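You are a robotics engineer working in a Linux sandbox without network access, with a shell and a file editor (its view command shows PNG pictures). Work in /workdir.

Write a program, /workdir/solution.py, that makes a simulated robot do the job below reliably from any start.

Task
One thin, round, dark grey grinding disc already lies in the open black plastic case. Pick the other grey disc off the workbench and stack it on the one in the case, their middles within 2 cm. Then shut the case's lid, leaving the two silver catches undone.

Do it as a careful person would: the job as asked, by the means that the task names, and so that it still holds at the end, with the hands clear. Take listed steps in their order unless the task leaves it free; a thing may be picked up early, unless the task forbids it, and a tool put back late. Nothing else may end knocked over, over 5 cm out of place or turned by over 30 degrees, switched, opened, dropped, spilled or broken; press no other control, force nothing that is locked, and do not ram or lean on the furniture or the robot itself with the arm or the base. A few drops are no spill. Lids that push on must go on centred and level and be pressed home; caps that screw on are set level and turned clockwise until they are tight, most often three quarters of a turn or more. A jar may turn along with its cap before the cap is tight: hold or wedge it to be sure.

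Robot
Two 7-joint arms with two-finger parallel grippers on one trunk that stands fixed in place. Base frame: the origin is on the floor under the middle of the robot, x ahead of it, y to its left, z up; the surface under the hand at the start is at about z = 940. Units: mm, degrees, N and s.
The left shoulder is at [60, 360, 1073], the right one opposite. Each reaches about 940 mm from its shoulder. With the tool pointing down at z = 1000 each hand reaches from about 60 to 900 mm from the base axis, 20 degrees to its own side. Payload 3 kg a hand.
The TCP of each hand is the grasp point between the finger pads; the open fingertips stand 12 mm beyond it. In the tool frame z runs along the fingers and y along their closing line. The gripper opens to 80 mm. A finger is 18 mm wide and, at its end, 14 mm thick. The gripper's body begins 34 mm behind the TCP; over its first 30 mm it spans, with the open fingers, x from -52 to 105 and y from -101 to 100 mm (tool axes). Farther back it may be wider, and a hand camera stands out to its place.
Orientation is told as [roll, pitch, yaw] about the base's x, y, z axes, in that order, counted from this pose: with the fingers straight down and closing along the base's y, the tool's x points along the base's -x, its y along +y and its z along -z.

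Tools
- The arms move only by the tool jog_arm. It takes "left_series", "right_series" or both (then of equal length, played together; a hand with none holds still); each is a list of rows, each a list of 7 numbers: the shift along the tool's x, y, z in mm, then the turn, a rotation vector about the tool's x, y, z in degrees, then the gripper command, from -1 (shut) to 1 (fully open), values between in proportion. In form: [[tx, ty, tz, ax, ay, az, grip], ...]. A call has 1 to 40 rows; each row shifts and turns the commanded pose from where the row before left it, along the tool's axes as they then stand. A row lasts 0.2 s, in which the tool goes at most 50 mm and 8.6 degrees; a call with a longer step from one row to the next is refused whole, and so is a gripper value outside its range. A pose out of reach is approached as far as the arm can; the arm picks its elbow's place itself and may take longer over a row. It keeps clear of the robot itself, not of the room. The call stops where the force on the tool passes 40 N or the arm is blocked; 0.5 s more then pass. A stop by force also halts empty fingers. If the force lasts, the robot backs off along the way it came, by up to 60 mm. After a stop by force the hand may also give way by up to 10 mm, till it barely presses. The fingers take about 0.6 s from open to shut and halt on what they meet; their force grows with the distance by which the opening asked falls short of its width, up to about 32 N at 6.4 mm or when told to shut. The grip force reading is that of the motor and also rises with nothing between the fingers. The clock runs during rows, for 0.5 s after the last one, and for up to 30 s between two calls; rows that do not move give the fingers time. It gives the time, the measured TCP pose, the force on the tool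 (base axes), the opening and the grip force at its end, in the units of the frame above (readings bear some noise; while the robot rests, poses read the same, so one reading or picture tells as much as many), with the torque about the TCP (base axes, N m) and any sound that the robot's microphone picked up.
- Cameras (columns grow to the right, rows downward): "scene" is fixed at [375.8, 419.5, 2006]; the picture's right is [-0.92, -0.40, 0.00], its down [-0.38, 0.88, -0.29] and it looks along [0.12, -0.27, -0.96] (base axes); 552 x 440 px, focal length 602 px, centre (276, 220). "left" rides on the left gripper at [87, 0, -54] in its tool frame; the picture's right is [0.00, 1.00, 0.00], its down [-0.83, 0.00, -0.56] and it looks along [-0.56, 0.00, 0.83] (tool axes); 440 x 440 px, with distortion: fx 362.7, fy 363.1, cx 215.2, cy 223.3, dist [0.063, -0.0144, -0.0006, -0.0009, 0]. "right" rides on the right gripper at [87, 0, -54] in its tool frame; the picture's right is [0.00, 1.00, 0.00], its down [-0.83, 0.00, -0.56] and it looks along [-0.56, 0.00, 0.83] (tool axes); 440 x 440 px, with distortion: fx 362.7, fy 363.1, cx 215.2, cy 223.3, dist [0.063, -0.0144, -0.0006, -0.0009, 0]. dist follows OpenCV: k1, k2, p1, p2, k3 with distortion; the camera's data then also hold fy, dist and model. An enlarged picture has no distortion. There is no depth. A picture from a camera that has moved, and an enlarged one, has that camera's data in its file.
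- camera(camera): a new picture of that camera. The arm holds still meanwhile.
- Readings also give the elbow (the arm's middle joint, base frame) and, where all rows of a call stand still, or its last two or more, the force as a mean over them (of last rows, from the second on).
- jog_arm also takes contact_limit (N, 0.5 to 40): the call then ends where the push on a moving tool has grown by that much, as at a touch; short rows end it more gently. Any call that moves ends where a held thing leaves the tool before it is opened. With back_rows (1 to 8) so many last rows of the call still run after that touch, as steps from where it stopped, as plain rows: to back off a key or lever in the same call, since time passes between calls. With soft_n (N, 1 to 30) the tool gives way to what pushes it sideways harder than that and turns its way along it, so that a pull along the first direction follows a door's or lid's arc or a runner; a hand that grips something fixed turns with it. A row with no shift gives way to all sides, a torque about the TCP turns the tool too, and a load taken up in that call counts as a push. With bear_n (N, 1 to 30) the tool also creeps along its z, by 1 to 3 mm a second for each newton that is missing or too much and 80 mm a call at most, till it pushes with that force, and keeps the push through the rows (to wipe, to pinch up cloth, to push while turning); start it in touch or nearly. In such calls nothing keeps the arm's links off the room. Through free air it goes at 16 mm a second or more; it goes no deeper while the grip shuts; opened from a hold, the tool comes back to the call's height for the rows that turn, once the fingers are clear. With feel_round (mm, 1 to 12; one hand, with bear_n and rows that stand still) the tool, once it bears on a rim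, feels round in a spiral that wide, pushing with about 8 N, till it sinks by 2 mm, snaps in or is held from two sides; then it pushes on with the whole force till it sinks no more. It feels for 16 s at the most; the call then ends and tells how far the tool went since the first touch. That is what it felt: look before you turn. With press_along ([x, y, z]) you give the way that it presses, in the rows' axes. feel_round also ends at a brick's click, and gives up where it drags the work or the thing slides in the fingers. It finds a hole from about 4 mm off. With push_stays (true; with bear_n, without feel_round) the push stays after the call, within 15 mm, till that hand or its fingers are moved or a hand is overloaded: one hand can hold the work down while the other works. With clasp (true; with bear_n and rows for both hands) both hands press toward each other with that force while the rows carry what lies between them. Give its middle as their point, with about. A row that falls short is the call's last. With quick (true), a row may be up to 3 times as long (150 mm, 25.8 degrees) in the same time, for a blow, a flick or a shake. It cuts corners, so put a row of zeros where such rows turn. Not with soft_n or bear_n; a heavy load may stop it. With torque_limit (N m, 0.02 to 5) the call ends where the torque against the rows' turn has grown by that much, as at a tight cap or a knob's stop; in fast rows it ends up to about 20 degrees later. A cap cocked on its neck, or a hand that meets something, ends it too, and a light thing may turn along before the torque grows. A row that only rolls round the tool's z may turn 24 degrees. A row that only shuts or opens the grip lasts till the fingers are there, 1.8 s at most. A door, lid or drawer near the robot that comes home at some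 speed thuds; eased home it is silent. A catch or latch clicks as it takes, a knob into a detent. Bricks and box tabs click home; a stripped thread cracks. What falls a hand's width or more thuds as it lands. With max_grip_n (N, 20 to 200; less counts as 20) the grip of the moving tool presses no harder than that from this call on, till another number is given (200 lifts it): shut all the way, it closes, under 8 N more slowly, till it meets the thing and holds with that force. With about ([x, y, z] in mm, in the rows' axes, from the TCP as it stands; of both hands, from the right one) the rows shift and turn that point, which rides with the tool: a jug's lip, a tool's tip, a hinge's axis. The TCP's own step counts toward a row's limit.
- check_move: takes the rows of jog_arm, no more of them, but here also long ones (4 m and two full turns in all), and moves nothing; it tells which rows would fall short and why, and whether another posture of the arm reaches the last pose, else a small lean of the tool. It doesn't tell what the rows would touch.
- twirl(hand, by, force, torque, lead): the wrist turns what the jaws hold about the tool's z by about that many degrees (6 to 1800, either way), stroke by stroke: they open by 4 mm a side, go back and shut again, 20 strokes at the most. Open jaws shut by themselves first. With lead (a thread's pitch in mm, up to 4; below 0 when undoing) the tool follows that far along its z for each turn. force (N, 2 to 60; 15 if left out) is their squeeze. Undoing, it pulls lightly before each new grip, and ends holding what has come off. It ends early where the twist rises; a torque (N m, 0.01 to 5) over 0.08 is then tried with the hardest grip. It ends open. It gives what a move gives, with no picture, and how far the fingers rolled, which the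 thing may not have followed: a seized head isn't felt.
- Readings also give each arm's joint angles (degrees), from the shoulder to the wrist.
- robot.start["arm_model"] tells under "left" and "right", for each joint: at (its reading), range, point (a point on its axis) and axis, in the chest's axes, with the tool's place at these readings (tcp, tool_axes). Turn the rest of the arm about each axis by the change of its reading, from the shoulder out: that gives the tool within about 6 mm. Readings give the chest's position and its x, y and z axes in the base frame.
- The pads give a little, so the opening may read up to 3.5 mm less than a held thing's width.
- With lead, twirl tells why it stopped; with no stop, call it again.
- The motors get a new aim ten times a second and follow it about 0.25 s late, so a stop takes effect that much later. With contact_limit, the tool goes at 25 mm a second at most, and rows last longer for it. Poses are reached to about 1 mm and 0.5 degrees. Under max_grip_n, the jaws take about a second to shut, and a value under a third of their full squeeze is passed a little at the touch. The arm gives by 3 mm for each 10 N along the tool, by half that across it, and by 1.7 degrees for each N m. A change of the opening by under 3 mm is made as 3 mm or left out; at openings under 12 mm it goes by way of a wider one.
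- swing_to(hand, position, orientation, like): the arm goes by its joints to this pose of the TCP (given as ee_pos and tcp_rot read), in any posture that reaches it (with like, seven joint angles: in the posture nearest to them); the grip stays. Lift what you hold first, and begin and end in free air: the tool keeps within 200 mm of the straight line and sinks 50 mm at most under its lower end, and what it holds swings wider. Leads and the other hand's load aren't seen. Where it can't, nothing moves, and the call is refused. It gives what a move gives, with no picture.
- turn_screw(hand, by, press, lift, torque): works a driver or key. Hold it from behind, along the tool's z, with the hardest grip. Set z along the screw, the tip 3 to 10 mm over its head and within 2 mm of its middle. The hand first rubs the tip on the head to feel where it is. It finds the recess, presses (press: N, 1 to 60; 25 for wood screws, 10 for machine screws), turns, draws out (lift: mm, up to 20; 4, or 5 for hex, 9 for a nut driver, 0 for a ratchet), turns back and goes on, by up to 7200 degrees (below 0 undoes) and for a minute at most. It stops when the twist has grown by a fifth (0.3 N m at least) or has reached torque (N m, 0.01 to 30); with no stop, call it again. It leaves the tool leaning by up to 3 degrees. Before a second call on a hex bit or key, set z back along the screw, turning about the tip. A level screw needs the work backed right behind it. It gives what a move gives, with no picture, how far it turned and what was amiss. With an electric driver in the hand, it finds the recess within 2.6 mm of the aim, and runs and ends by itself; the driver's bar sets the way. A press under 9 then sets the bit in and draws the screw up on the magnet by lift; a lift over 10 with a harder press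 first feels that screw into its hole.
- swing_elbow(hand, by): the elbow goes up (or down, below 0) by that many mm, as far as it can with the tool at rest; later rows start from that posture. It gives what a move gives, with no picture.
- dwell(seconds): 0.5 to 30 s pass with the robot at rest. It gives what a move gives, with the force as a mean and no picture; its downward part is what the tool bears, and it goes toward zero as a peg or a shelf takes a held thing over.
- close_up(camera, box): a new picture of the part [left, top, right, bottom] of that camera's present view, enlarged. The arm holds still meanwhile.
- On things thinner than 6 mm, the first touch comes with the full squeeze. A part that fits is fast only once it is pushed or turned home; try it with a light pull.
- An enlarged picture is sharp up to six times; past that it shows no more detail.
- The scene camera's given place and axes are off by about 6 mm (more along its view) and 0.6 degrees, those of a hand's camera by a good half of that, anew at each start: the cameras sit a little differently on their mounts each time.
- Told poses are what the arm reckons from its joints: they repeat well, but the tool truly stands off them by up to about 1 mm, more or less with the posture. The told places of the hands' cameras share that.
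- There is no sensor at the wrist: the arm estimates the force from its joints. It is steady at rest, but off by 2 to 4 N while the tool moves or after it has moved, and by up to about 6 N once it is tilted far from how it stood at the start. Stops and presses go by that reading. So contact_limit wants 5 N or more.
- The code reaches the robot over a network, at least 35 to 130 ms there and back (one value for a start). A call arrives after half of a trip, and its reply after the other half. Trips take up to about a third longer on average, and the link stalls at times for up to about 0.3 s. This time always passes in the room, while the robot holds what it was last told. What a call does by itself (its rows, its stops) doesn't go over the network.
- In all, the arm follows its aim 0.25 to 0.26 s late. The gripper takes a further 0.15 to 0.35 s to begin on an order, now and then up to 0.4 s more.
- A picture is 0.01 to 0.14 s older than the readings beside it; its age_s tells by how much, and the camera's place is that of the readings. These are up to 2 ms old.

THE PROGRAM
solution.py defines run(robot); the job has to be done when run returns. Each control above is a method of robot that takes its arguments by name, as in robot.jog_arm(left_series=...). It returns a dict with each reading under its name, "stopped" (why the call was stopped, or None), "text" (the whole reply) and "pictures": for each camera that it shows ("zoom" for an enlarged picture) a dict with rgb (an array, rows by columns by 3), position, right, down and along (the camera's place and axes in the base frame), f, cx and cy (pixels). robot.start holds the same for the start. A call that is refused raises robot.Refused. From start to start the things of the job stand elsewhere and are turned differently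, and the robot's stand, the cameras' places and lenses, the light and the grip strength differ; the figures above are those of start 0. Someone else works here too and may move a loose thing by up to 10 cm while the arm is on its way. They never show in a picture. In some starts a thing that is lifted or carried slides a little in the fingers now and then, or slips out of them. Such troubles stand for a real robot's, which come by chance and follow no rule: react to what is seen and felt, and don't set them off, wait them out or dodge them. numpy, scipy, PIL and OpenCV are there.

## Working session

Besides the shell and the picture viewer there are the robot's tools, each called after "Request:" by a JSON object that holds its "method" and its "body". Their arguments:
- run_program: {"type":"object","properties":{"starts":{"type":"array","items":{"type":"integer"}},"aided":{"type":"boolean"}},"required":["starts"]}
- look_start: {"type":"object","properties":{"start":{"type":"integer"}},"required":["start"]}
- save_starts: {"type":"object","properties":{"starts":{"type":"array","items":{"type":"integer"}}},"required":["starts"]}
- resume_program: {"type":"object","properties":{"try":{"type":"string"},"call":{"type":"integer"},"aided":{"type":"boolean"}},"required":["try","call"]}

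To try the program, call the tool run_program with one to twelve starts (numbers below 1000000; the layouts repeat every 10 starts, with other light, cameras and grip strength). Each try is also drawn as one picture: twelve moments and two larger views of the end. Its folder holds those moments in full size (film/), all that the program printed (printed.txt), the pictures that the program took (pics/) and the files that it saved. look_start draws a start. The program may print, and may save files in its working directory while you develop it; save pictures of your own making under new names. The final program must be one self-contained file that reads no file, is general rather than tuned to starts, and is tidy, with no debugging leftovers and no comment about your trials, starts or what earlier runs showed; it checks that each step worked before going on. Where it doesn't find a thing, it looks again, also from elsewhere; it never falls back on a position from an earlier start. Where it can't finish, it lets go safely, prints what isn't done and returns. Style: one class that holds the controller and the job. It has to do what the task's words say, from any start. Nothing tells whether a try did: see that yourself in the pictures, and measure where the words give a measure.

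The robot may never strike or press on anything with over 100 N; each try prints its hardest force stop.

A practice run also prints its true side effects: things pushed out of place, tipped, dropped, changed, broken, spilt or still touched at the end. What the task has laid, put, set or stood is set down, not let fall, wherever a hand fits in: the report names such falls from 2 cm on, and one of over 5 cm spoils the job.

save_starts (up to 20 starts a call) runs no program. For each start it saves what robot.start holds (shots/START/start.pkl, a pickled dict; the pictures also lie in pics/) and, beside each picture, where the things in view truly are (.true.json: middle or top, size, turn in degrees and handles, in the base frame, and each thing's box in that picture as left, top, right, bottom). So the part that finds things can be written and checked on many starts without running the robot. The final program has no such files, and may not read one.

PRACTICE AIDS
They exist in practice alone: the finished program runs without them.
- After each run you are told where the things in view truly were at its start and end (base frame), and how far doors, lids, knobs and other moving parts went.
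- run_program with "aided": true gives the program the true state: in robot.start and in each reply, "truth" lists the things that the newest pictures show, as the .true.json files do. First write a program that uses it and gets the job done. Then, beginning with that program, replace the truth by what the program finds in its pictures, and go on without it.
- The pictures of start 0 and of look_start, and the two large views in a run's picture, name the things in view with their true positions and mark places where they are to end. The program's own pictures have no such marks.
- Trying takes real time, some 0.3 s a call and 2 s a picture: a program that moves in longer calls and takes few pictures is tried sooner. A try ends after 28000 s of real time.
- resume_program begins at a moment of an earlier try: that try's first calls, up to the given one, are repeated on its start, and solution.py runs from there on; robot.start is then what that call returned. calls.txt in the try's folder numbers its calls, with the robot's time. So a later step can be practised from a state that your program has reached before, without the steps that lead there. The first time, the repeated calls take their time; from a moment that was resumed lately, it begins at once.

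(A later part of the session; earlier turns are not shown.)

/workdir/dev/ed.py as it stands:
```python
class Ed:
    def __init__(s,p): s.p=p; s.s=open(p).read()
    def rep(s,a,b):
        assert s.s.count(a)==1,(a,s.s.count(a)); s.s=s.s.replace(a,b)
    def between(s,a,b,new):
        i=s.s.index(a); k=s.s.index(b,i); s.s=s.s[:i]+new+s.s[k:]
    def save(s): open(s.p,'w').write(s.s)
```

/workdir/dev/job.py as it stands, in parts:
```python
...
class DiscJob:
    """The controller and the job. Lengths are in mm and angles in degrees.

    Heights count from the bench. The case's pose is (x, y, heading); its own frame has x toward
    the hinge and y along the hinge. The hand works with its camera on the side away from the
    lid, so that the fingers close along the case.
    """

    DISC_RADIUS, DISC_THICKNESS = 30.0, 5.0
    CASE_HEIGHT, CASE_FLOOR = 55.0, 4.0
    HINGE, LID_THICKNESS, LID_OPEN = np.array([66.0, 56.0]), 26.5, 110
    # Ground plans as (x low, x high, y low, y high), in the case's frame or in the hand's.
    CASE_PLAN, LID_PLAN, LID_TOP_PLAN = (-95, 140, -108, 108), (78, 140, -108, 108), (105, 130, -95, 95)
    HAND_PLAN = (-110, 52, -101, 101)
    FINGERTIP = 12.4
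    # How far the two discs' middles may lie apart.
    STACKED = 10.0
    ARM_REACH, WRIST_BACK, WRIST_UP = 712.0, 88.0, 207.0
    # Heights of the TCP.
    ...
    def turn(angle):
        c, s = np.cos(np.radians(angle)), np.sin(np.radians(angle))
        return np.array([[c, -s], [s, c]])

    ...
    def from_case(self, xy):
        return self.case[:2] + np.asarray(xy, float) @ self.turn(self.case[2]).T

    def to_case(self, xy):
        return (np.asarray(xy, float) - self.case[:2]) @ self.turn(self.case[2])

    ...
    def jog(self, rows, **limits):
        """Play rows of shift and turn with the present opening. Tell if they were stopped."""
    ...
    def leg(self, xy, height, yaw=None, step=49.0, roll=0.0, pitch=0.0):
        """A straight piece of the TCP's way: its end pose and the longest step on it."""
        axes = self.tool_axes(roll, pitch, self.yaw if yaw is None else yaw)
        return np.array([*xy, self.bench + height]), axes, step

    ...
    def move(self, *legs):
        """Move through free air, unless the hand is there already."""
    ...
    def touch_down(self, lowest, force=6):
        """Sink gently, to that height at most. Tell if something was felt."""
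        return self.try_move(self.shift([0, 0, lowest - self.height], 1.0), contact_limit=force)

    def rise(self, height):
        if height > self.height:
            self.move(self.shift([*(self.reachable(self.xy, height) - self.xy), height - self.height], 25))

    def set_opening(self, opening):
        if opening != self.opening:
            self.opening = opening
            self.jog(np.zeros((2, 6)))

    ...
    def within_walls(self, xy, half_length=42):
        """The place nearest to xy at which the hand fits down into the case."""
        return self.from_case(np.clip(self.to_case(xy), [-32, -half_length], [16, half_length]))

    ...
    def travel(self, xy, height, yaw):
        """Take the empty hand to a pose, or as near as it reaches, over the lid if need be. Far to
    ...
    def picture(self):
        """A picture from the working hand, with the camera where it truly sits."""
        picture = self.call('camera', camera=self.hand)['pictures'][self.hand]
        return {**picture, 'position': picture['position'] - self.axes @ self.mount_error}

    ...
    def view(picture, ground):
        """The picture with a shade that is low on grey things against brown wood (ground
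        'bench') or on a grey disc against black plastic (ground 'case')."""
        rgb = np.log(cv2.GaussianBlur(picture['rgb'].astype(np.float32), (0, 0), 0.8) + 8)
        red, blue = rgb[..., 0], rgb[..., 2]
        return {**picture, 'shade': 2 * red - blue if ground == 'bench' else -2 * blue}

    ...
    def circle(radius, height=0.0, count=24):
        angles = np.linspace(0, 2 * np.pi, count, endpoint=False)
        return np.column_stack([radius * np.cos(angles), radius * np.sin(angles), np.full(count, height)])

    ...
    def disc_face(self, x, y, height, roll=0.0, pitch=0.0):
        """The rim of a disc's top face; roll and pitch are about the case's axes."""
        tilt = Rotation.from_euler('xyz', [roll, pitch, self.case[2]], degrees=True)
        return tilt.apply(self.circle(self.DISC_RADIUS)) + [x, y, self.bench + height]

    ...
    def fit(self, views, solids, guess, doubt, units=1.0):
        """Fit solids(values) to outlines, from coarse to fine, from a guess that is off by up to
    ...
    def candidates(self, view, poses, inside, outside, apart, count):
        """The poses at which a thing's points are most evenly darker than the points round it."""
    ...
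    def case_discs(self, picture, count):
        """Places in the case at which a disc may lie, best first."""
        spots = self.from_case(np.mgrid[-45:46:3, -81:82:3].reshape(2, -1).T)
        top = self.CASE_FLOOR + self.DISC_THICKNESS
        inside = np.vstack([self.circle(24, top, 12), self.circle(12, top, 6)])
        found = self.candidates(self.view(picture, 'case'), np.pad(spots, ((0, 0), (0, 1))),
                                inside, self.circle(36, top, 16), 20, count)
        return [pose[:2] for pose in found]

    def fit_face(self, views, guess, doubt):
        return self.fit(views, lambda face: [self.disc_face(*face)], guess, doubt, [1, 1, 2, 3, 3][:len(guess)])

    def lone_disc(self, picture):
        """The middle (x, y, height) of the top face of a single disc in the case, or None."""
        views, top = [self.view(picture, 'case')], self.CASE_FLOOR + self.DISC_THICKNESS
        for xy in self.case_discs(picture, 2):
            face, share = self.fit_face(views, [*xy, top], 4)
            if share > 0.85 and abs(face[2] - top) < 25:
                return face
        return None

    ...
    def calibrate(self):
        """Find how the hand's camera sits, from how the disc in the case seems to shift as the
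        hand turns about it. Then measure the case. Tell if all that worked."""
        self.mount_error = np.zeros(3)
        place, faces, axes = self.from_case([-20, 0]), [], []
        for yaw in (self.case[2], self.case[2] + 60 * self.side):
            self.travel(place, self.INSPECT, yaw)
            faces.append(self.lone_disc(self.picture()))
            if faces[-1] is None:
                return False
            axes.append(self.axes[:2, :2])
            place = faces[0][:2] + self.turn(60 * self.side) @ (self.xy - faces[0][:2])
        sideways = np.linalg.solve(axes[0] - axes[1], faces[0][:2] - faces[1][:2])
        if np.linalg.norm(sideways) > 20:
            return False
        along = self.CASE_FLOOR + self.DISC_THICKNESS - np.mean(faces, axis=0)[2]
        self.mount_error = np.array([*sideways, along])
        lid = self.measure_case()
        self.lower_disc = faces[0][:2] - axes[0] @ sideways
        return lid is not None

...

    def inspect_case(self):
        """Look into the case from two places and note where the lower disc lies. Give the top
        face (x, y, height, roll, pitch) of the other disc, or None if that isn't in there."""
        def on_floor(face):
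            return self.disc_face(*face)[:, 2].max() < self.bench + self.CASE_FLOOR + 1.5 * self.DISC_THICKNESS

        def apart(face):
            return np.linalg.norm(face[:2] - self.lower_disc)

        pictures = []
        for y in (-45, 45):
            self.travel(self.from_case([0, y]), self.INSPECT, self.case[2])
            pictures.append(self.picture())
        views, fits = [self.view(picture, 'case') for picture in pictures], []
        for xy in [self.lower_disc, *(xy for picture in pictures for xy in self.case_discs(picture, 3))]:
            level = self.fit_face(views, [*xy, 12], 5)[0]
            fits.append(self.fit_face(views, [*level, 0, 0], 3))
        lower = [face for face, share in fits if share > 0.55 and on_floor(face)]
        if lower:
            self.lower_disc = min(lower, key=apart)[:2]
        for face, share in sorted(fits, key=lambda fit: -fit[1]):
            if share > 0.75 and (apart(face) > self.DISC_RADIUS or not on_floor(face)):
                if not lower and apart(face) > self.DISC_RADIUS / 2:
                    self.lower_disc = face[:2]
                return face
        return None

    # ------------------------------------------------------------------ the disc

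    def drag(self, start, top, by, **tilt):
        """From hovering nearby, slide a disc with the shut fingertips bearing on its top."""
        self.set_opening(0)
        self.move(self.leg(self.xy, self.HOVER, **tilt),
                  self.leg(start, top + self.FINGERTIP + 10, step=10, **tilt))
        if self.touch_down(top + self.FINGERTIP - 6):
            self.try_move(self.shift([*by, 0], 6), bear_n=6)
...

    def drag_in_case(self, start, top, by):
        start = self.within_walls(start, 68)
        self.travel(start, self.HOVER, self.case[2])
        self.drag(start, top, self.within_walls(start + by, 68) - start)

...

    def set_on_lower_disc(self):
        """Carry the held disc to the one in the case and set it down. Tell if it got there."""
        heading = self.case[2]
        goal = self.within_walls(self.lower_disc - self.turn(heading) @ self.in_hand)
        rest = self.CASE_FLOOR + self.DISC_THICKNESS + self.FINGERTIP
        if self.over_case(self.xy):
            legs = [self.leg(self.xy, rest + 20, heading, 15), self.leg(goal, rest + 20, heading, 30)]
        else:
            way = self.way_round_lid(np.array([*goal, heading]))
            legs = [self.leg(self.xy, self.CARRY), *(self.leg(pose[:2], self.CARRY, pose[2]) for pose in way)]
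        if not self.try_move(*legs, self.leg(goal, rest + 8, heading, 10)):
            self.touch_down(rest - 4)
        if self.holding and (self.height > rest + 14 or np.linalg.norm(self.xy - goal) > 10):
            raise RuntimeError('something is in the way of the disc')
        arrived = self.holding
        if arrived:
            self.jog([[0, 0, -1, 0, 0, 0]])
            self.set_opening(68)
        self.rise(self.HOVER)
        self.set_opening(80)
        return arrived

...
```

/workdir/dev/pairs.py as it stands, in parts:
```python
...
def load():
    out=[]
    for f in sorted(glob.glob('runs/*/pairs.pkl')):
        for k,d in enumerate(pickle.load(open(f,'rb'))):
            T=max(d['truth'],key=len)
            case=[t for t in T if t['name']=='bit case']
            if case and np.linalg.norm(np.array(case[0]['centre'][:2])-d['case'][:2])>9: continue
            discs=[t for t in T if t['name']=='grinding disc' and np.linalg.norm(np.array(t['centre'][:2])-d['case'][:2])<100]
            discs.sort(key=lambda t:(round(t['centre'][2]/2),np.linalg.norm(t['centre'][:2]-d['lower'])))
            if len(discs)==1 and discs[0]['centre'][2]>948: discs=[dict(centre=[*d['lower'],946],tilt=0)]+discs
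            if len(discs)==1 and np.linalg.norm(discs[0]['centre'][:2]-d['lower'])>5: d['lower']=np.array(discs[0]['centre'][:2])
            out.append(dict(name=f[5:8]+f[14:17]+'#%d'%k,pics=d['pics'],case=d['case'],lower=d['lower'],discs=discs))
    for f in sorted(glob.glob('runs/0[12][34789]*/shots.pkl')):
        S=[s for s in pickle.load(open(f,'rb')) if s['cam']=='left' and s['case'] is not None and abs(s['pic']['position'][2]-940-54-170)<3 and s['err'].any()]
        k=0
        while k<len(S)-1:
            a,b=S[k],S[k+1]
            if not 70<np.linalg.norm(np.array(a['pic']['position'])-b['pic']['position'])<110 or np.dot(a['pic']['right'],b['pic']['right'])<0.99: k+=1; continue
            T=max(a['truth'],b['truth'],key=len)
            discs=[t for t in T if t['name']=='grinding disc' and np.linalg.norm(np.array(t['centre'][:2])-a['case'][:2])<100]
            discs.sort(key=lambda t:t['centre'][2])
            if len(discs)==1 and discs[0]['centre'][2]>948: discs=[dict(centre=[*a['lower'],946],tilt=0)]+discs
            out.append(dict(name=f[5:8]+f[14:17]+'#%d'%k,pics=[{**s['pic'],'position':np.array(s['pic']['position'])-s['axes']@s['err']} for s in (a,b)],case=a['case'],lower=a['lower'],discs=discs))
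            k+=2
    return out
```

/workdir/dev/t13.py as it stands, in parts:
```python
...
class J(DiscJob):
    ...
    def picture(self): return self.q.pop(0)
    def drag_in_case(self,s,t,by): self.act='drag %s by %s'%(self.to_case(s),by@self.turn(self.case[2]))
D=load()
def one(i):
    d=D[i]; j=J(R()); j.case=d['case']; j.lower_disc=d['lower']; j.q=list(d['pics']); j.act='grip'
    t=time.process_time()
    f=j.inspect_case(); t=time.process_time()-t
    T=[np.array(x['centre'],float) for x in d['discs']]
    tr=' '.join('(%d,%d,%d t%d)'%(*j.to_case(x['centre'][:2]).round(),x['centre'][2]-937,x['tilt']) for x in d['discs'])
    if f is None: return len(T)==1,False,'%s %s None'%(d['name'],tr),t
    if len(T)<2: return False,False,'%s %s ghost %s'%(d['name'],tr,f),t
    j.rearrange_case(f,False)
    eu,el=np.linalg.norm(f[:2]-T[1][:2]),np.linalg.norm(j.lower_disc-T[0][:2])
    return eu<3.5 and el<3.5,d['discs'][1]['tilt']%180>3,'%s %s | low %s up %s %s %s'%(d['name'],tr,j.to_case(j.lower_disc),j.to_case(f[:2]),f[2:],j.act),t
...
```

```bash
cd /workdir && cp dev/job.py solution.py && sed -i "s#runs/0\[12\]\[34789\]\*/shots.pkl#runs/0[1-9][0-9]*/shots.pkl#" dev/pairs.py && cat > dev/t14.py <<'EOF'
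import sys,time,numpy as np
sys.path.insert(0,'dev')
from pairs import load
from job import DiscJob
from multiprocessing import Pool
np.set_printoptions(suppress=True,precision=1,linewidth=200)
class R: start={}
D=load()
def one(i):
    d=D[i]; j=DiscJob(R()); j.case=d['case']
    views=[j.view(p,'case') for p in d['pics']]; out=[]
    T=d['discs']
    off=np.linalg.norm(np.subtract(T[0]['centre'],T[-1]['centre'])[:2]) if len(T)==2 else 999
    for k,t in enumerate(T):
        l,s=j.fit_face(views,[*t['centre'][:2],12],5); f,s2=j.fit_face(views,[*l,0,0],3)
        kind='floor' if t['centre'][2]<948 and t['tilt']%180<2 else 'stack' if t['tilt']%180<2 else 'tilted'
        if np.linalg.norm(l[:2]-t['centre'][:2])>5: kind+='-lost'
        if kind=='floor' and off<57: kind='covered' if off>7 else 'hidden'
        out.append((kind,l[2],s,f[2],np.hypot(*f[3:]),s2,off,d['name']))
    return out
if __name__=='__main__':
    with Pool(2) as p: O=sum(p.map(one,range(len(D))),[])
    for kind in sorted({o[0] for o in O}):
        A=np.array([o[1:7] for o in O if o[0]==kind])
        print(kind,len(A))
        for n,c in zip(('level h','level share','h','tilt','share','off'),A.T):
            c=np.sort(c); print('    ',n,np.round(c[:3],2).tolist(),round(np.median(c),2),np.round(c[-3:],2).tolist())
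EOF
python dev/t14.py
```

```text
Traceback (most recent call last):
  File "/workdir/dev/t14.py", line 8, in <module>
    D=load()
  File "/workdir/dev/pairs.py", line 18, in load
    S=[s for s in pickle.load(open(f,'rb')) if s['cam']=='left' and s['case'] is not None and abs(s['pic']['position'][2]-940-54-170)<3 and s['err'].any()]
                                                                    ~^^^^^^^^
KeyError: 'case'
```

```bash
cd /workdir && sed -i "s/s\['case'\] is not None/s.get('case') is not None and 'err' in s and 'lower' in s/" dev/pairs.py && python dev/t14.py
```

```text
covered 31
     level h [6.12, 6.71, 6.85] 8.19 [8.68, 8.81, 9.18]
     level share [0.55, 0.58, 0.6] 0.72 [0.79, 0.8, 0.84]
     h [5.05, 5.81, 6.1] 7.69 [9.03, 9.09, 9.19]
     tilt [0.13, 0.38, 0.43] 1.16 [3.51, 3.66, 3.83]
     share [0.55, 0.59, 0.6] 0.72 [0.79, 0.8, 0.84]
     off [13.6, 15.65, 16.12] 35.85 [49.04, 50.8, 54.33]
floor 174
     level h [5.75, 5.82, 5.95] 7.56 [9.08, 9.12, 9.24]
     level share [0.74, 0.77, 0.81] 1.0 [1.0, 1.0, 1.0]
     h [4.94, 5.15, 5.37] 7.3 [8.98, 9.0, 9.21]
     tilt [0.21, 0.24, 0.29] 1.13 [2.33, 3.05, 3.47]
     share [0.75, 0.78, 0.82] 1.0 [1.0, 1.0, 1.0]
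     off [58.69, 58.69, 58.69] 999.0 [999.0, 999.0, 999.0]
floor-lost 8
     level h [12.75, 12.89, 12.98] 13.15 [13.27, 13.3, 14.13]
     level share [1.0, 1.0, 1.0] 1.0 [1.0, 1.0, 1.0]
     h [12.4, 12.59, 12.7] 12.94 [13.15, 13.19, 14.1]
     tilt [0.41, 0.49, 0.59] 1.02 [1.21, 2.18, 2.48]
     share [1.0, 1.0, 1.0] 1.0 [1.0, 1.0, 1.0]
     off [4.12, 5.0, 5.0] 5.87 [12.08, 12.08, 14.76]
hidden 37
     level h [12.17, 12.41, 12.59] 13.16 [14.54, 14.67, 14.77]
     level share [0.98, 0.99, 0.99] 1.0 [1.0, 1.0, 1.0]
     h [11.74, 11.81, 11.87] 12.93 [14.26, 14.63, 14.87]
     tilt [0.37, 0.38, 0.43] 1.11 [2.11, 3.44, 3.84]
     share [0.99, 1.0, 1.0] 1.0 [1.0, 1.0, 1.0]
     off [0.0, 0.0, 0.0] 1.41 [4.12, 4.47, 5.1]
stack 58
     level h [12.11, 12.28, 12.32] 13.18 [14.55, 14.74, 14.75]
     level share [0.98, 0.99, 0.99] 1.0 [1.0, 1.0, 1.0]
     h [10.89, 11.79, 11.84] 12.92 [14.24, 14.66, 14.92]
     tilt [0.25, 0.33, 0.39] 1.07 [2.95, 3.09, 3.86]
     share [0.99, 0.99, 0.99] 1.0 [1.0, 1.0, 1.0]
     off [0.0, 0.0, 0.0] 3.16 [22.36, 22.83, 25.96]
tilted 35
     level h [7.93, 9.09, 9.1] 15.71 [20.69, 20.95, 22.11]
     level share [0.7, 0.72, 0.72] 0.91 [0.99, 1.0, 1.0]
     h [11.0, 11.05, 11.37] 13.74 [17.2, 18.21, 18.53]
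     tilt [5.32, 5.41, 6.56] 9.11 [15.53, 16.06, 16.43]
     share [0.93, 0.95, 0.95] 0.99 [1.0, 1.0, 1.0]
     off [31.05, 32.02, 35.85] 54.33 [83.49, 85.16, 93.06]
```

```bash
cd /workdir && python - <<'EOF'
import sys; sys.path.insert(0,'dev')
from ed import Ed
e=Ed('dev/job.py')
e.between("    def inspect_case(self):","    # ------------------------------------------------------------------ the disc",'''    def inspect_case(self):
        """Look into the case from two places and note where the lower disc lies, if it shows. Give
        the top face (x, y, height, roll, pitch) of the other disc, or None if that isn't in there."""
        def apart(face):
            return np.linalg.norm(face[:2] - self.lower_disc)

        pictures = []
        for y in (-45, 45):
            self.travel(self.from_case([0, y]), self.INSPECT, self.case[2])
            pictures.append(self.picture())
        views, fits = [self.view(picture, 'case') for picture in pictures], []
        for xy in [self.lower_disc, *(xy for picture in pictures for xy in self.case_discs(picture, 3))]:
            level = np.pad(self.fit_face(views, [*xy, 12], 5)[0], (0, 2))
            tilted, share = self.fit_face(views, level, 3)
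            fits.append((tilted if np.hypot(*tilted[3:]) > 4.6 else level, share))
        lower = [face for face, share in fits
                 if self.on_floor(face) and share > (0.45 if apart(face) < self.DISC_RADIUS else 0.72)]
        if lower:
            self.lower_disc = min(lower, key=apart)[:2]
        for face, share in sorted(fits, key=lambda fit: -fit[1]):
            if share > 0.72 and (apart(face) > self.DISC_RADIUS or not self.on_floor(face)):
                return face
        return None

''')
e.rep('''    def lone_disc(self, picture):''','''    def on_floor(self, face):
        return face[2] < self.FIRST_TOP + self.DISC_THICKNESS / 3 and not face[3:].any()

    def lone_disc(self, picture):''')
e.rep("    CASE_HEIGHT, CASE_FLOOR = 55.0, 4.0\n","    # Heights of the case's rim and of the tops of the first and the second disc in it.\n    CASE_HEIGHT, FIRST_TOP, SECOND_TOP = 55.0, 9.0, 14.0\n")
e.rep('''        top = self.CASE_FLOOR + self.DISC_THICKNESS
        inside = np.vstack([self.circle(24, top, 12), self.circle(12, top, 6)])
        found = self.candidates(self.view(picture, 'case'), np.pad(spots, ((0, 0), (0, 1))),
                                inside, self.circle(36, top, 16), 20, count)''','''        inside = np.vstack([self.circle(24, self.FIRST_TOP, 12), self.circle(12, self.FIRST_TOP, 6)])
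        found = self.candidates(self.view(picture, 'case'), np.pad(spots, ((0, 0), (0, 1))),
                                inside, self.circle(36, self.FIRST_TOP, 16), 20, count)''')
e.rep('''        views, top = [self.view(picture, 'case')], self.CASE_FLOOR + self.DISC_THICKNESS
        for xy in self.case_discs(picture, 2):
            face, share = self.fit_face(views, [*xy, top], 4)
            if share > 0.85 and abs(face[2] - top) < 25:''','''        for xy in self.case_discs(picture, 2):
            face, share = self.fit_face([self.view(picture, 'case')], [*xy, self.FIRST_TOP], 4)
            if share > 0.85 and abs(face[2] - self.FIRST_TOP) < 25:''')
e.rep("along = self.CASE_FLOOR + self.DISC_THICKNESS - np.mean(faces, axis=0)[2]","along = self.FIRST_TOP - np.mean(faces, axis=0)[2]")
e.rep("rest = self.CASE_FLOOR + self.DISC_THICKNESS + self.FINGERTIP","rest = self.FIRST_TOP + self.FINGERTIP")
e.between("    def drag_in_case(self, start, top, by):","    def set_on_lower_disc(self):",'''    def drag_in_case(self, middle, top, goal, lead=0):
        """Slide a disc in the case to a goal, bearing on it that far off its middle. Tell if
        there was a way to go."""
        if np.linalg.norm(goal - middle) < 5:
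            return False
        start = self.within_walls(middle + lead, 68)
        self.travel(start, self.HOVER, self.case[2])
        self.drag(start, top, self.within_walls(start + goal - middle, 68) - start)
        return True

    def drag_lower_disc(self, goal):
        middle, self.lower_disc = self.lower_disc, goal
        return self.drag_in_case(middle, self.FIRST_TOP, goal)

    def rearrange_case(self, face, set_down):
        """Slide a disc in the case if need be: the upper one onto the lower one where nothing
        else props it up, or either so that the fingers have room. Tell if one was slid."""
        middle, rim = face[:2], self.disc_face(*face)
        heights, distances = rim[:, 2] - self.bench, np.linalg.norm(rim[:, :2] - self.lower_disc, axis=1)
        apart = np.linalg.norm(self.lower_disc - middle) + 1e-6
        toward, gap = (self.lower_disc - middle) / apart, apart - 2 * self.DISC_RADIUS
        if self.on_floor(face):
            end = np.sign(self.to_case(self.lower_disc)[1] - self.to_case(middle)[1])
            return (self.drag_lower_disc(self.from_case([22, 66 * end]))
                    or self.drag_in_case(middle, self.FIRST_TOP, self.from_case([-26, 24 * end])))
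        if gap < -3 and heights[distances > self.DISC_RADIUS].max(initial=0) < self.SECOND_TOP + 2.5:
            goal = self.lower_disc if set_down else self.within_walls(self.lower_disc, 37)
            return self.drag_in_case(middle, heights.max(), goal, toward * np.clip(apart - 20, 0, 20))
        if -3 < gap < 19 and heights[distances.argmin()] < self.SECOND_TOP:
            return self.drag_lower_disc(self.within_walls(self.lower_disc + toward * (25 - gap), 68))
        return self.drag_in_case(middle, heights.max(), self.within_walls(middle, 41))

    def grip_in_case(self, face):
        """Try to close the fingers on a disc that has fallen into the case. The hand leans with
        the disc, but far only where its low end then stays inside the walls."""
        x, y = self.to_case(self.within_walls(face[:2], 43))
        most = 12 if y * np.sign(face[3]) > 10 else 3
        roll = np.clip(face[3], -most, most)
        tcp = self.from_case([x, y - 10 * np.sin(np.radians(roll))])
        tips = face[2] - 3 if self.on_floor(face) else max(face[2] - 3, self.FIRST_TOP + 1)
        self.travel(tcp, self.HOVER, self.case[2])
        self.set_opening(68)
        self.move(self.leg(tcp, self.CARRY + 10, self.case[2], 15, roll),
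                  self.leg(tcp, tips + self.FINGERTIP + 14, self.case[2], 8, roll))
        if self.touch_down(tips + self.FINGERTIP, force=7):
            self.jog([[0, 0, -0.7, 0, 0, 0]])
        self.set_opening(0)
        self.in_hand = np.zeros(2)
        if not self.holding:
            self.set_opening(68)
            self.rise(self.HOVER)
            self.set_opening(80)

''')
e.save()
e=Ed('dev/t13.py')
e.rep("    def drag_in_case(self,s,t,by): self.act='drag %s by %s'%(self.to_case(s),by@self.turn(self.case[2]))","    def drag(self,s,t,by): self.act='drag %s by %s'%(self.to_case(s),by@self.turn(self.case[2]))")
e.rep("    j.rearrange_case(f,False)\n","    low=j.lower_disc; j.rearrange_case(f,False); j.lower_disc=low\n")
e.save()
EOF
grep -n CASE_FLOOR dev/job.py; python dev/t13.py all | cut -c1-130 | grep -v -E "^BAD 023200" | awk '/BAD/ || /^[0-9]+ / || /^029/'
```

```text
198 216 1.2753883087175923
BAD 026156#3 (-1,-36,9 t0) (16,20,9 t0) | low [16. 19.] up [ -1. -38.] [8. 0. 0.] drag [16. 19.] by [-0. 47.]
BAD 029176#2 (-8,25,9 t0) (3,-36,9 t0) | low [  3. -39.] up [-8. 22.] [8. 0. 0.] drag [  3. -39.] by [ 13. -27.]
BAD 029176#4 (-9,23,9 t0) (-18,-70,9 t0) | low [-19. -73.] up [-8. 20.] [8. 0. 0.] drag [-19. -68.] by [35.  7.]
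BAD 029176#6 (-10,19,9 t0) (-18,-70,9 t0) | low [-19. -73.] up [-9. 16.] [8. 0. 0.] drag [-19. -68.] by [35.  7.]
BAD 029176#8 (-10,19,9 t0) (-18,-70,9 t0) | low [-19. -73.] up [-9. 16.] [8. 0. 0.] drag [-19. -68.] by [35.  7.]
BAD 029176#10 (-10,19,9 t0) (-18,-70,9 t0) | low [-19. -73.] up [-9. 16.] [7. 0. 0.] drag [-19. -68.] by [35.  7.]
BAD 029176#12 (-10,19,9 t0) (-18,-70,9 t0) | low [-19. -73.] up [-9. 16.] [7. 0. 0.] drag [-19. -68.] by [35.  7.]
BAD 029176#14 (-10,15,9 t0) (-18,-70,9 t0) | low [-19. -73.] up [-10.  12.] [8. 0. 0.] drag [-19. -68.] by [35.  7.]
BAD 029176#16 (-10,15,9 t0) (-18,-70,9 t0) | low [-18. -73.] up [-9. 12.] [7. 0. 0.] drag [-18. -68.] by [34.  7.]
BAD 029176#18 (-10,15,9 t0) (-18,-70,9 t0) | low [-18. -73.] up [-10.  12.] [7. 0. 0.] drag [-18. -68.] by [34.  7.]
BAD 029176#20 (-11,12,9 t0) (-18,-70,9 t0) | low [-18. -73.] up [-10.   9.] [8. 0. 0.] drag [-18. -68.] by [34.  7.]
BAD 029176#22 (-11,12,9 t0) (-18,-70,9 t0) | low [-19. -73.] up [-10.   8.] [7. 0. 0.] drag [-19. -68.] by [35.  7.]
BAD 029176#25 (-11,12,9 t0) (-18,-70,9 t0) | low [-18. -73.] up [-10.   8.] [8. 0. 0.] drag [-18. -68.] by [34.  7.]
029170#0 (2,-41,9 t0) (-1,19,17 t15) | low [  3. -40.] up [-0. 19.] [ 14.   8. -15.] drag [  3. -40.] by [  1. -25.]
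029170#2 (4,-65,9 t0) (-1,19,17 t15) | low [  4. -64.] up [-1. 19.] [ 16.   7. -12.] grip
029172#0 (0,-39,9 t0) (1,-3,14 t8) | low [  2. -40.] up [ 4. -4.] [11. -8. -2.] drag [  3. -20.] by [ -2. -33.]
029173#0 (2,-39,9 t0) (0,54,19 t11) | low [  2. -40.] up [ 0. 54.] [ 17.   0. -13.] drag [ 0. 54.] by [  0. -13.]
029173#2 (2,-39,9 t0) (1,42,19 t11) | low [  2. -40.] up [ 1. 41.] [ 18.   0. -12.] grip
029174#0 (0,-41,9 t0) (3,25,20 t11) | low [  2. -40.] up [ 5. 27.] [ 19.   1. -12.] grip
029175#0 (4,-40,9 t0) (-2,33,18 t11) | low [  3. -40.] up [-3. 33.] [ 16.   1. -13.] grip
029176#0 (3,-37,9 t0) (-8,3,17 t5) | low [  3. -40.] up [-8. -0.] [15.  4. -3.] grip
029177#0 (1,-38,9 t0) (-3,16,18 t12) | low [  3. -40.] up [-1. 15.] [ 16.   3. -15.] grip
```

```bash
cd /workdir && wc -l dev/job.py && sed -n 1,330p dev/job.py
```

```text
764 dev/job.py
"""Stack the loose grinding disc on the one in the case, then shut the case's lid."""
import itertools

import cv2
import numpy as np
from scipy import ndimage, optimize
from scipy.spatial.transform import Rotation


class DiscJob:
    """The controller and the job. Lengths are in mm and angles in degrees.

    Heights count from the bench. The case's pose is (x, y, heading); its own frame has x toward
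    the hinge and y along the hinge. The hand works with its camera on the side away from the
    lid, so that the fingers close along the case.
    """

    DISC_RADIUS, DISC_THICKNESS = 30.0, 5.0
    # Heights of the case's rim and of the tops of the first and the second disc in it.
    CASE_HEIGHT, FIRST_TOP, SECOND_TOP = 55.0, 9.0, 14.0
    HINGE, LID_THICKNESS, LID_OPEN = np.array([66.0, 56.0]), 26.5, 110
    # Ground plans as (x low, x high, y low, y high), in the case's frame or in the hand's.
    CASE_PLAN, LID_PLAN, LID_TOP_PLAN = (-95, 140, -108, 108), (78, 140, -108, 108), (105, 130, -95, 95)
    HAND_PLAN = (-110, 52, -101, 101)
    FINGERTIP = 12.4
    # How far the two discs' middles may lie apart.
    STACKED = 10.0
    ARM_REACH, WRIST_BACK, WRIST_UP = 712.0, 88.0, 207.0
    # Heights of the TCP.
    TRAVEL, INSPECT, HOVER, CARRY, PEEK = 250.0, 170.0, 115.0, 76.0, 38.0

    def __init__(self, robot):
        self.robot = robot
        self.now = dict(robot.start)
        self.bench = 940.0
        self.hand = 'left'
        self.opening = 80.0
        self.mount_error = np.zeros(3)
        self.case = None
        self.lower_disc = np.zeros(2)
        self.loose_disc = None
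        self.in_hand = np.zeros(2)
        self.grasp_turn = 0
        self.carried = False

    # ------------------------------------------------------------------ frames

    @staticmethod
    def turn(angle):
        c, s = np.cos(np.radians(angle)), np.sin(np.radians(angle))
        return np.array([[c, -s], [s, c]])

    @staticmethod
    def tool_axes(roll, pitch, yaw):
        axes = Rotation.from_euler('xyz', [roll, pitch, yaw], degrees=True).as_matrix()
        return axes @ np.diag([-1.0, 1.0, -1.0])

    def from_case(self, xy):
        return self.case[:2] + np.asarray(xy, float) @ self.turn(self.case[2]).T

    def to_case(self, xy):
        return (np.asarray(xy, float) - self.case[:2]) @ self.turn(self.case[2])

    def over_case(self, xy):
        return bool((np.abs(self.to_case(xy)) < [65, 105]).all())

    def placed(self, points, poses):
        """A thing's points in the base frame, for each pose (x, y, heading) on the bench."""
        poses = np.atleast_2d(poses)
        xy = poses[:, None, :2] + points[:, :2] @ self.turn(poses[:, 2]).T
        return np.dstack([xy, np.broadcast_to(self.bench + points[:, 2], xy.shape[:2])])

    @property
    def side(self):
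        return 1 if self.hand == 'left' else -1

    @property
    def xy(self):
        return np.array(self.now[self.hand + '_ee_pos'][:2])

    @property
    def height(self):
        return self.now[self.hand + '_ee_pos'][2] - self.bench

    @property
    def yaw(self):
        return self.now[self.hand + '_tcp_rot'][2]

    @property
    def axes(self):
        return self.tool_axes(*self.now[self.hand + '_tcp_rot'])

    @property
    def joints(self):
        return np.array(self.now[self.hand + '_joint angles'])

    @property
    def holding(self):
        width = self.now[self.hand + '_gripper_width']
        return self.opening == 0 and abs(width - 2 * self.DISC_RADIUS + 2) < 4

    # ------------------------------------------------------------------ moving

    def call(self, control, **arguments):
        reply = getattr(self.robot, control)(**arguments)
        self.now.update(reply)
        return reply

    def jog(self, rows, **limits):
        """Play rows of shift and turn with the present opening. Tell if they were stopped."""
        rows = [[*map(float, row), self.opening / 40 - 1] for row in rows]
        for first in range(0, len(rows), 40):
            series = {self.hand + '_series': rows[first:first + 40]}
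            if self.call('jog_arm', **series, **limits)['stopped']:
                return True
        return False

    def leg(self, xy, height, yaw=None, step=49.0, roll=0.0, pitch=0.0):
        """A straight piece of the TCP's way: its end pose and the longest step on it."""
        axes = self.tool_axes(roll, pitch, self.yaw if yaw is None else yaw)
        return np.array([*xy, self.bench + height]), axes, step

    def reachable(self, xy, height):
        """The place nearest to xy that the hand, pointing down, reaches at that height."""
        shoulder = np.add(self.now['chest position'], self.robot.start['arm_model'][self.hand]['point'][0])
        wrist = self.bench + height + self.WRIST_UP - shoulder[2]
        reach = np.sqrt(self.ARM_REACH ** 2 - wrist ** 2) + self.WRIST_BACK
        offset = xy - shoulder[:2]
        return shoulder[:2] + offset * min(1.0, reach / np.linalg.norm(offset))

    def shift(self, by, step):
        """A leg by that much from where the hand is, without turning."""
        return np.add(self.now[self.hand + '_ee_pos'], by), self.axes, step

    def try_move(self, *legs, **limits):
        """Move along the legs. Tell if the arm was stopped on the way."""
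        place, axes, rows = np.array(self.now[self.hand + '_ee_pos']), self.axes, []
        for goal, goal_axes, step in legs:
            turn = Rotation.from_matrix(axes.T @ goal_axes).as_rotvec(degrees=True)
            count = int(max(np.linalg.norm(goal - place) / step, np.linalg.norm(turn) / 8.4)) + 1
            for _ in range(count):
                rows.append([*(axes.T @ (goal - place) / count), *(turn / count)])
                axes = axes @ Rotation.from_rotvec(turn / count, degrees=True).as_matrix()
            place = goal
        return self.jog(rows, **limits)

    def move(self, *legs):
        """Move through free air, unless the hand is there already."""
        if len(legs) == 1 and np.linalg.norm(legs[0][0] - self.now[self.hand + '_ee_pos']) < 1.5 \
                and np.allclose(legs[0][1], self.axes, atol=0.01):
            return
        stopped = self.try_move(*legs)
        if stopped or np.linalg.norm(legs[-1][0] - self.now[self.hand + '_ee_pos']) > 10:
            raise RuntimeError('the arm does not get to where it has to go')

    def touch_down(self, lowest, force=6):
        """Sink gently, to that height at most. Tell if something was felt."""
        return self.try_move(self.shift([0, 0, lowest - self.height], 1.0), contact_limit=force)

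    def rise(self, height):
        if height > self.height:
            self.move(self.shift([*(self.reachable(self.xy, height) - self.xy), height - self.height], 25))

    def set_opening(self, opening):
        if opening != self.opening:
            self.opening = opening
            self.jog(np.zeros((2, 6)))

    def arm_shape(self, joints):
        """The TCP, its axes, the elbow's lean toward the robot's middle and the two flanks of the
        wrist, at joint angles."""
        model = self.robot.start['arm_model'][self.hand]
        axes, origin = np.array(self.now['chest axes']).T, np.array(self.now['chest position'])
        points, pivots = [], []
        for point, axis, angle in zip(model['point'], model['axis'], joints - model['at']):
            points.append(axes @ point + origin)
            pivots.append(axes @ axis)
            turn = Rotation.from_rotvec(np.multiply(axis, angle), degrees=True).as_matrix()
            axes, origin = axes @ turn, origin + axes @ (point - turn @ point)
        line = (points[5] - points[0]) / np.linalg.norm(points[5] - points[0])
        elbow, across = points[3] - points[0], np.cross(line, [0, 0, 1])
        lean = np.degrees(np.arctan2(self.side * elbow @ across, elbow @ np.cross(across, line)))
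        flanks = points[5] + np.outer([-80, 80], pivots[5])
        return axes @ model['tcp'] + origin, axes @ np.array(model['tool_axes']).T, lean, flanks

    def lean_elbow(self, wanted):
        """Lean the elbow toward the robot's middle, in small swings, with the tool at rest."""
        joints = self.joints
        place, axes, lean, _ = self.arm_shape(joints)
        pose = {'position': self.now[self.hand + '_ee_pos'], 'orientation': [0.0, 0.0, self.yaw]}
        low, high = np.array(self.robot.start['arm_model'][self.hand]['range']).T

        def misfit(angles, goal):
            tcp, tcp_axes, leaning, _ = self.arm_shape(angles)
            twist = Rotation.from_matrix(axes.T @ tcp_axes).as_rotvec(degrees=True)
            return np.r_[tcp - place, 5 * twist, leaning - goal]

        for goal in np.linspace(lean, wanted, int((abs(wanted - lean) + 17) / 25) + 1)[1:]:
            joints = optimize.least_squares(misfit, np.clip(joints, low + 5, high - 5), args=(goal,),
                                            bounds=(low + 4, high - 4)).x
            if self.call('swing_to', hand=self.hand, like=joints.tolist(), **pose)['stopped']:
                raise RuntimeError('the elbow is blocked')

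    # ------------------------------------------------------------------ room for the hand

    def gap(self, points, plan):
        """The least distance of points from a ground plan of the case."""
        points = self.to_case(points[..., :2])
        beyond = np.maximum(np.array(plan[::2]) - points, points - np.array(plan[1::2]))
        return np.linalg.norm(np.maximum(beyond, 0), axis=-1).min()

    def hand_points(self, poses):
        """The hand's ground plan at poses (x, y, yaw)."""
        x0, x1, y0, y1 = self.HAND_PLAN
        return self.placed(np.mgrid[x0:x1:9j, y0:y1:11j, 0:1].reshape(3, -1).T, poses)

    def misses_lid(self, start, end):
        return self.gap(self.hand_points(np.linspace(start, end, 20)), self.LID_PLAN) > 10

    def wrist_over_lid(self):
        return self.gap(self.arm_shape(self.joints)[3], self.LID_TOP_PLAN) < 35

    def grasp_yaw(self, xy):
        """The best yaw at which the hand fits down beside the case, or None."""
        for turn in sorted(range(-120, 121, 5), key=lambda turn: abs(turn - self.grasp_turn)):
            if self.gap(self.hand_points([*xy, self.case[2] + turn]), self.CASE_PLAN) > 12:
                return self.case[2] + turn
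        return None

    def within_walls(self, xy, half_length=42):
        """The place nearest to xy at which the hand fits down into the case."""
        return self.from_case(np.clip(self.to_case(xy), [-32, -half_length], [16, half_length]))

    def way_round_lid(self, end):
        """The quickest way, as poses (x, y, yaw), to a pose at carrying height."""
        start = np.array([*self.xy, self.yaw])
        ways = [[start, end]]
        for x, y, part in itertools.product(range(-20, 321, 20), range(-450, 451, 30), (0, 0.5, 1)):
            ways.append([start, [*self.from_case([x, y]), start[2] + part * (end[2] - start[2])], end])

        def duration(way):
            steps = np.diff(way, axis=0)
            return np.maximum(np.hypot(*steps[:, :2].T) / 49, abs(steps[:, 2]) / 8.4).sum() + len(way)

        for way in sorted(ways, key=duration):
            if all(self.misses_lid(a, b) for a, b in zip(way, way[1:])):
                return way[1:]
        raise RuntimeError('there is no way round the lid')

    def travel(self, xy, height, yaw):
        """Take the empty hand to a pose, or as near as it reaches, over the lid if need be. Far to
        the side it goes only low and with the elbow leaning in, to keep the arm over the bench."""
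        def overhead(place):
            y = np.clip(place[1], self.case[1] - 280, self.case[1] + 280)
            return self.reachable(np.array([place[0], y]), self.TRAVEL)

        xy = self.reachable(xy, height)
        short = np.linalg.norm(xy - self.xy) < 150 and self.CARRY - 5 < self.height < self.TRAVEL - 5
        if not (short and self.misses_lid([*self.xy, self.yaw], [*xy, yaw])):
            lean = np.clip(0.35 * (self.side * (xy[1] - self.case[1]) - 130), 15, 60)
            self.rise(self.CARRY)
            self.move(self.leg(overhead(self.xy), max(self.height, self.TRAVEL)))
            if lean > 15:
                self.lean_elbow(lean)
            self.move(self.leg(overhead(xy), self.TRAVEL, yaw))
            if height < self.TRAVEL and not self.over_case(xy):
                self.lean_elbow(lean)
        self.move(self.leg(xy, height, yaw, step=25))

    # ------------------------------------------------------------------ seeing

    def picture(self):
        """A picture from the working hand, with the camera where it truly sits."""
        picture = self.call('camera', camera=self.hand)['pictures'][self.hand]
        return {**picture, 'position': picture['position'] - self.axes @ self.mount_error}

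    def scene(self):
        return self.call('camera', camera='scene')['pictures']['scene']

    @staticmethod
    def project(picture, points):
        axes = np.array([picture['right'], picture['down'], picture['along']])
        seen = (points - picture['position']) @ axes.T
        flat = seen[..., :2] / np.maximum(seen[..., 2:], 1.0)
        k1, k2 = picture.get('dist', (0, 0))[:2]
        square = np.minimum((flat ** 2).sum(axis=-1, keepdims=True), 1.0)
        focal = [picture['f'], picture.get('fy', picture['f'])]
        return flat * (1 + k1 * square + k2 * square ** 2) * focal + [picture['cx'], picture['cy']]

    @staticmethod
    def view(picture, ground):
        """The picture with a shade that is low on grey things against brown wood (ground
        'bench') or on a grey disc against black plastic (ground 'case')."""
        rgb = np.log(cv2.GaussianBlur(picture['rgb'].astype(np.float32), (0, 0), 0.8) + 8)
        red, blue = rgb[..., 0], rgb[..., 2]
        return {**picture, 'shade': 2 * red - blue if ground == 'bench' else -2 * blue}

    @staticmethod
    def sample(view, pixels):
        return ndimage.map_coordinates(view['shade'], pixels.T[::-1], order=1, cval=np.nan).T

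    @staticmethod
    def circle(radius, height=0.0, count=24):
        angles = np.linspace(0, 2 * np.pi, count, endpoint=False)
        return np.column_stack([radius * np.cos(angles), radius * np.sin(angles), np.full(count, height)])

    def case_solids(self, lid):
        """The corner points of the body and of the lid at that angle, in the case's frame."""
        def slab(half, *heights):
            ring = self.circle(11)[:, :2] @ self.turn(7.5)
            plan = ring + np.sign(ring) * (np.array(half) - 11)
            return np.vstack([np.column_stack([plan, np.full(len(plan), z)]) for z in heights])

        cover = slab((63, 103), self.HINGE[1] + 5, self.HINGE[1] + 22)
        cover[:, ::2] = self.HINGE + (cover[:, ::2] - self.HINGE) @ self.turn(lid)
        return slab((61, 103), 0, self.CASE_HEIGHT), cover

    def disc_face(self, x, y, height, roll=0.0, pitch=0.0):
        """The rim of a disc's top face; roll and pitch are about the case's axes."""
        tilt = Rotation.from_euler('xyz', [roll, pitch, self.case[2]], degrees=True)
        return tilt.apply(self.circle(self.DISC_RADIUS)) + [x, y, self.bench + height]

    def outline_steps(self, view, solids, reach):
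        """The rise in shade across 96 points of each convex solid's outline, measured that many
        pixels to both sides. It is 0 out of view and nan where another solid adjoins."""
        hulls = [cv2.convexHull(self.project(view, solid).astype(np.float32))[:, 0] for solid in solids]
        sides = [np.roll(hull, -1, axis=0) - hull for hull in hulls]
        steps = []
        for own, hull in enumerate(hulls):
            lengths = np.linalg.norm(sides[own], axis=1) + 1e-6
```

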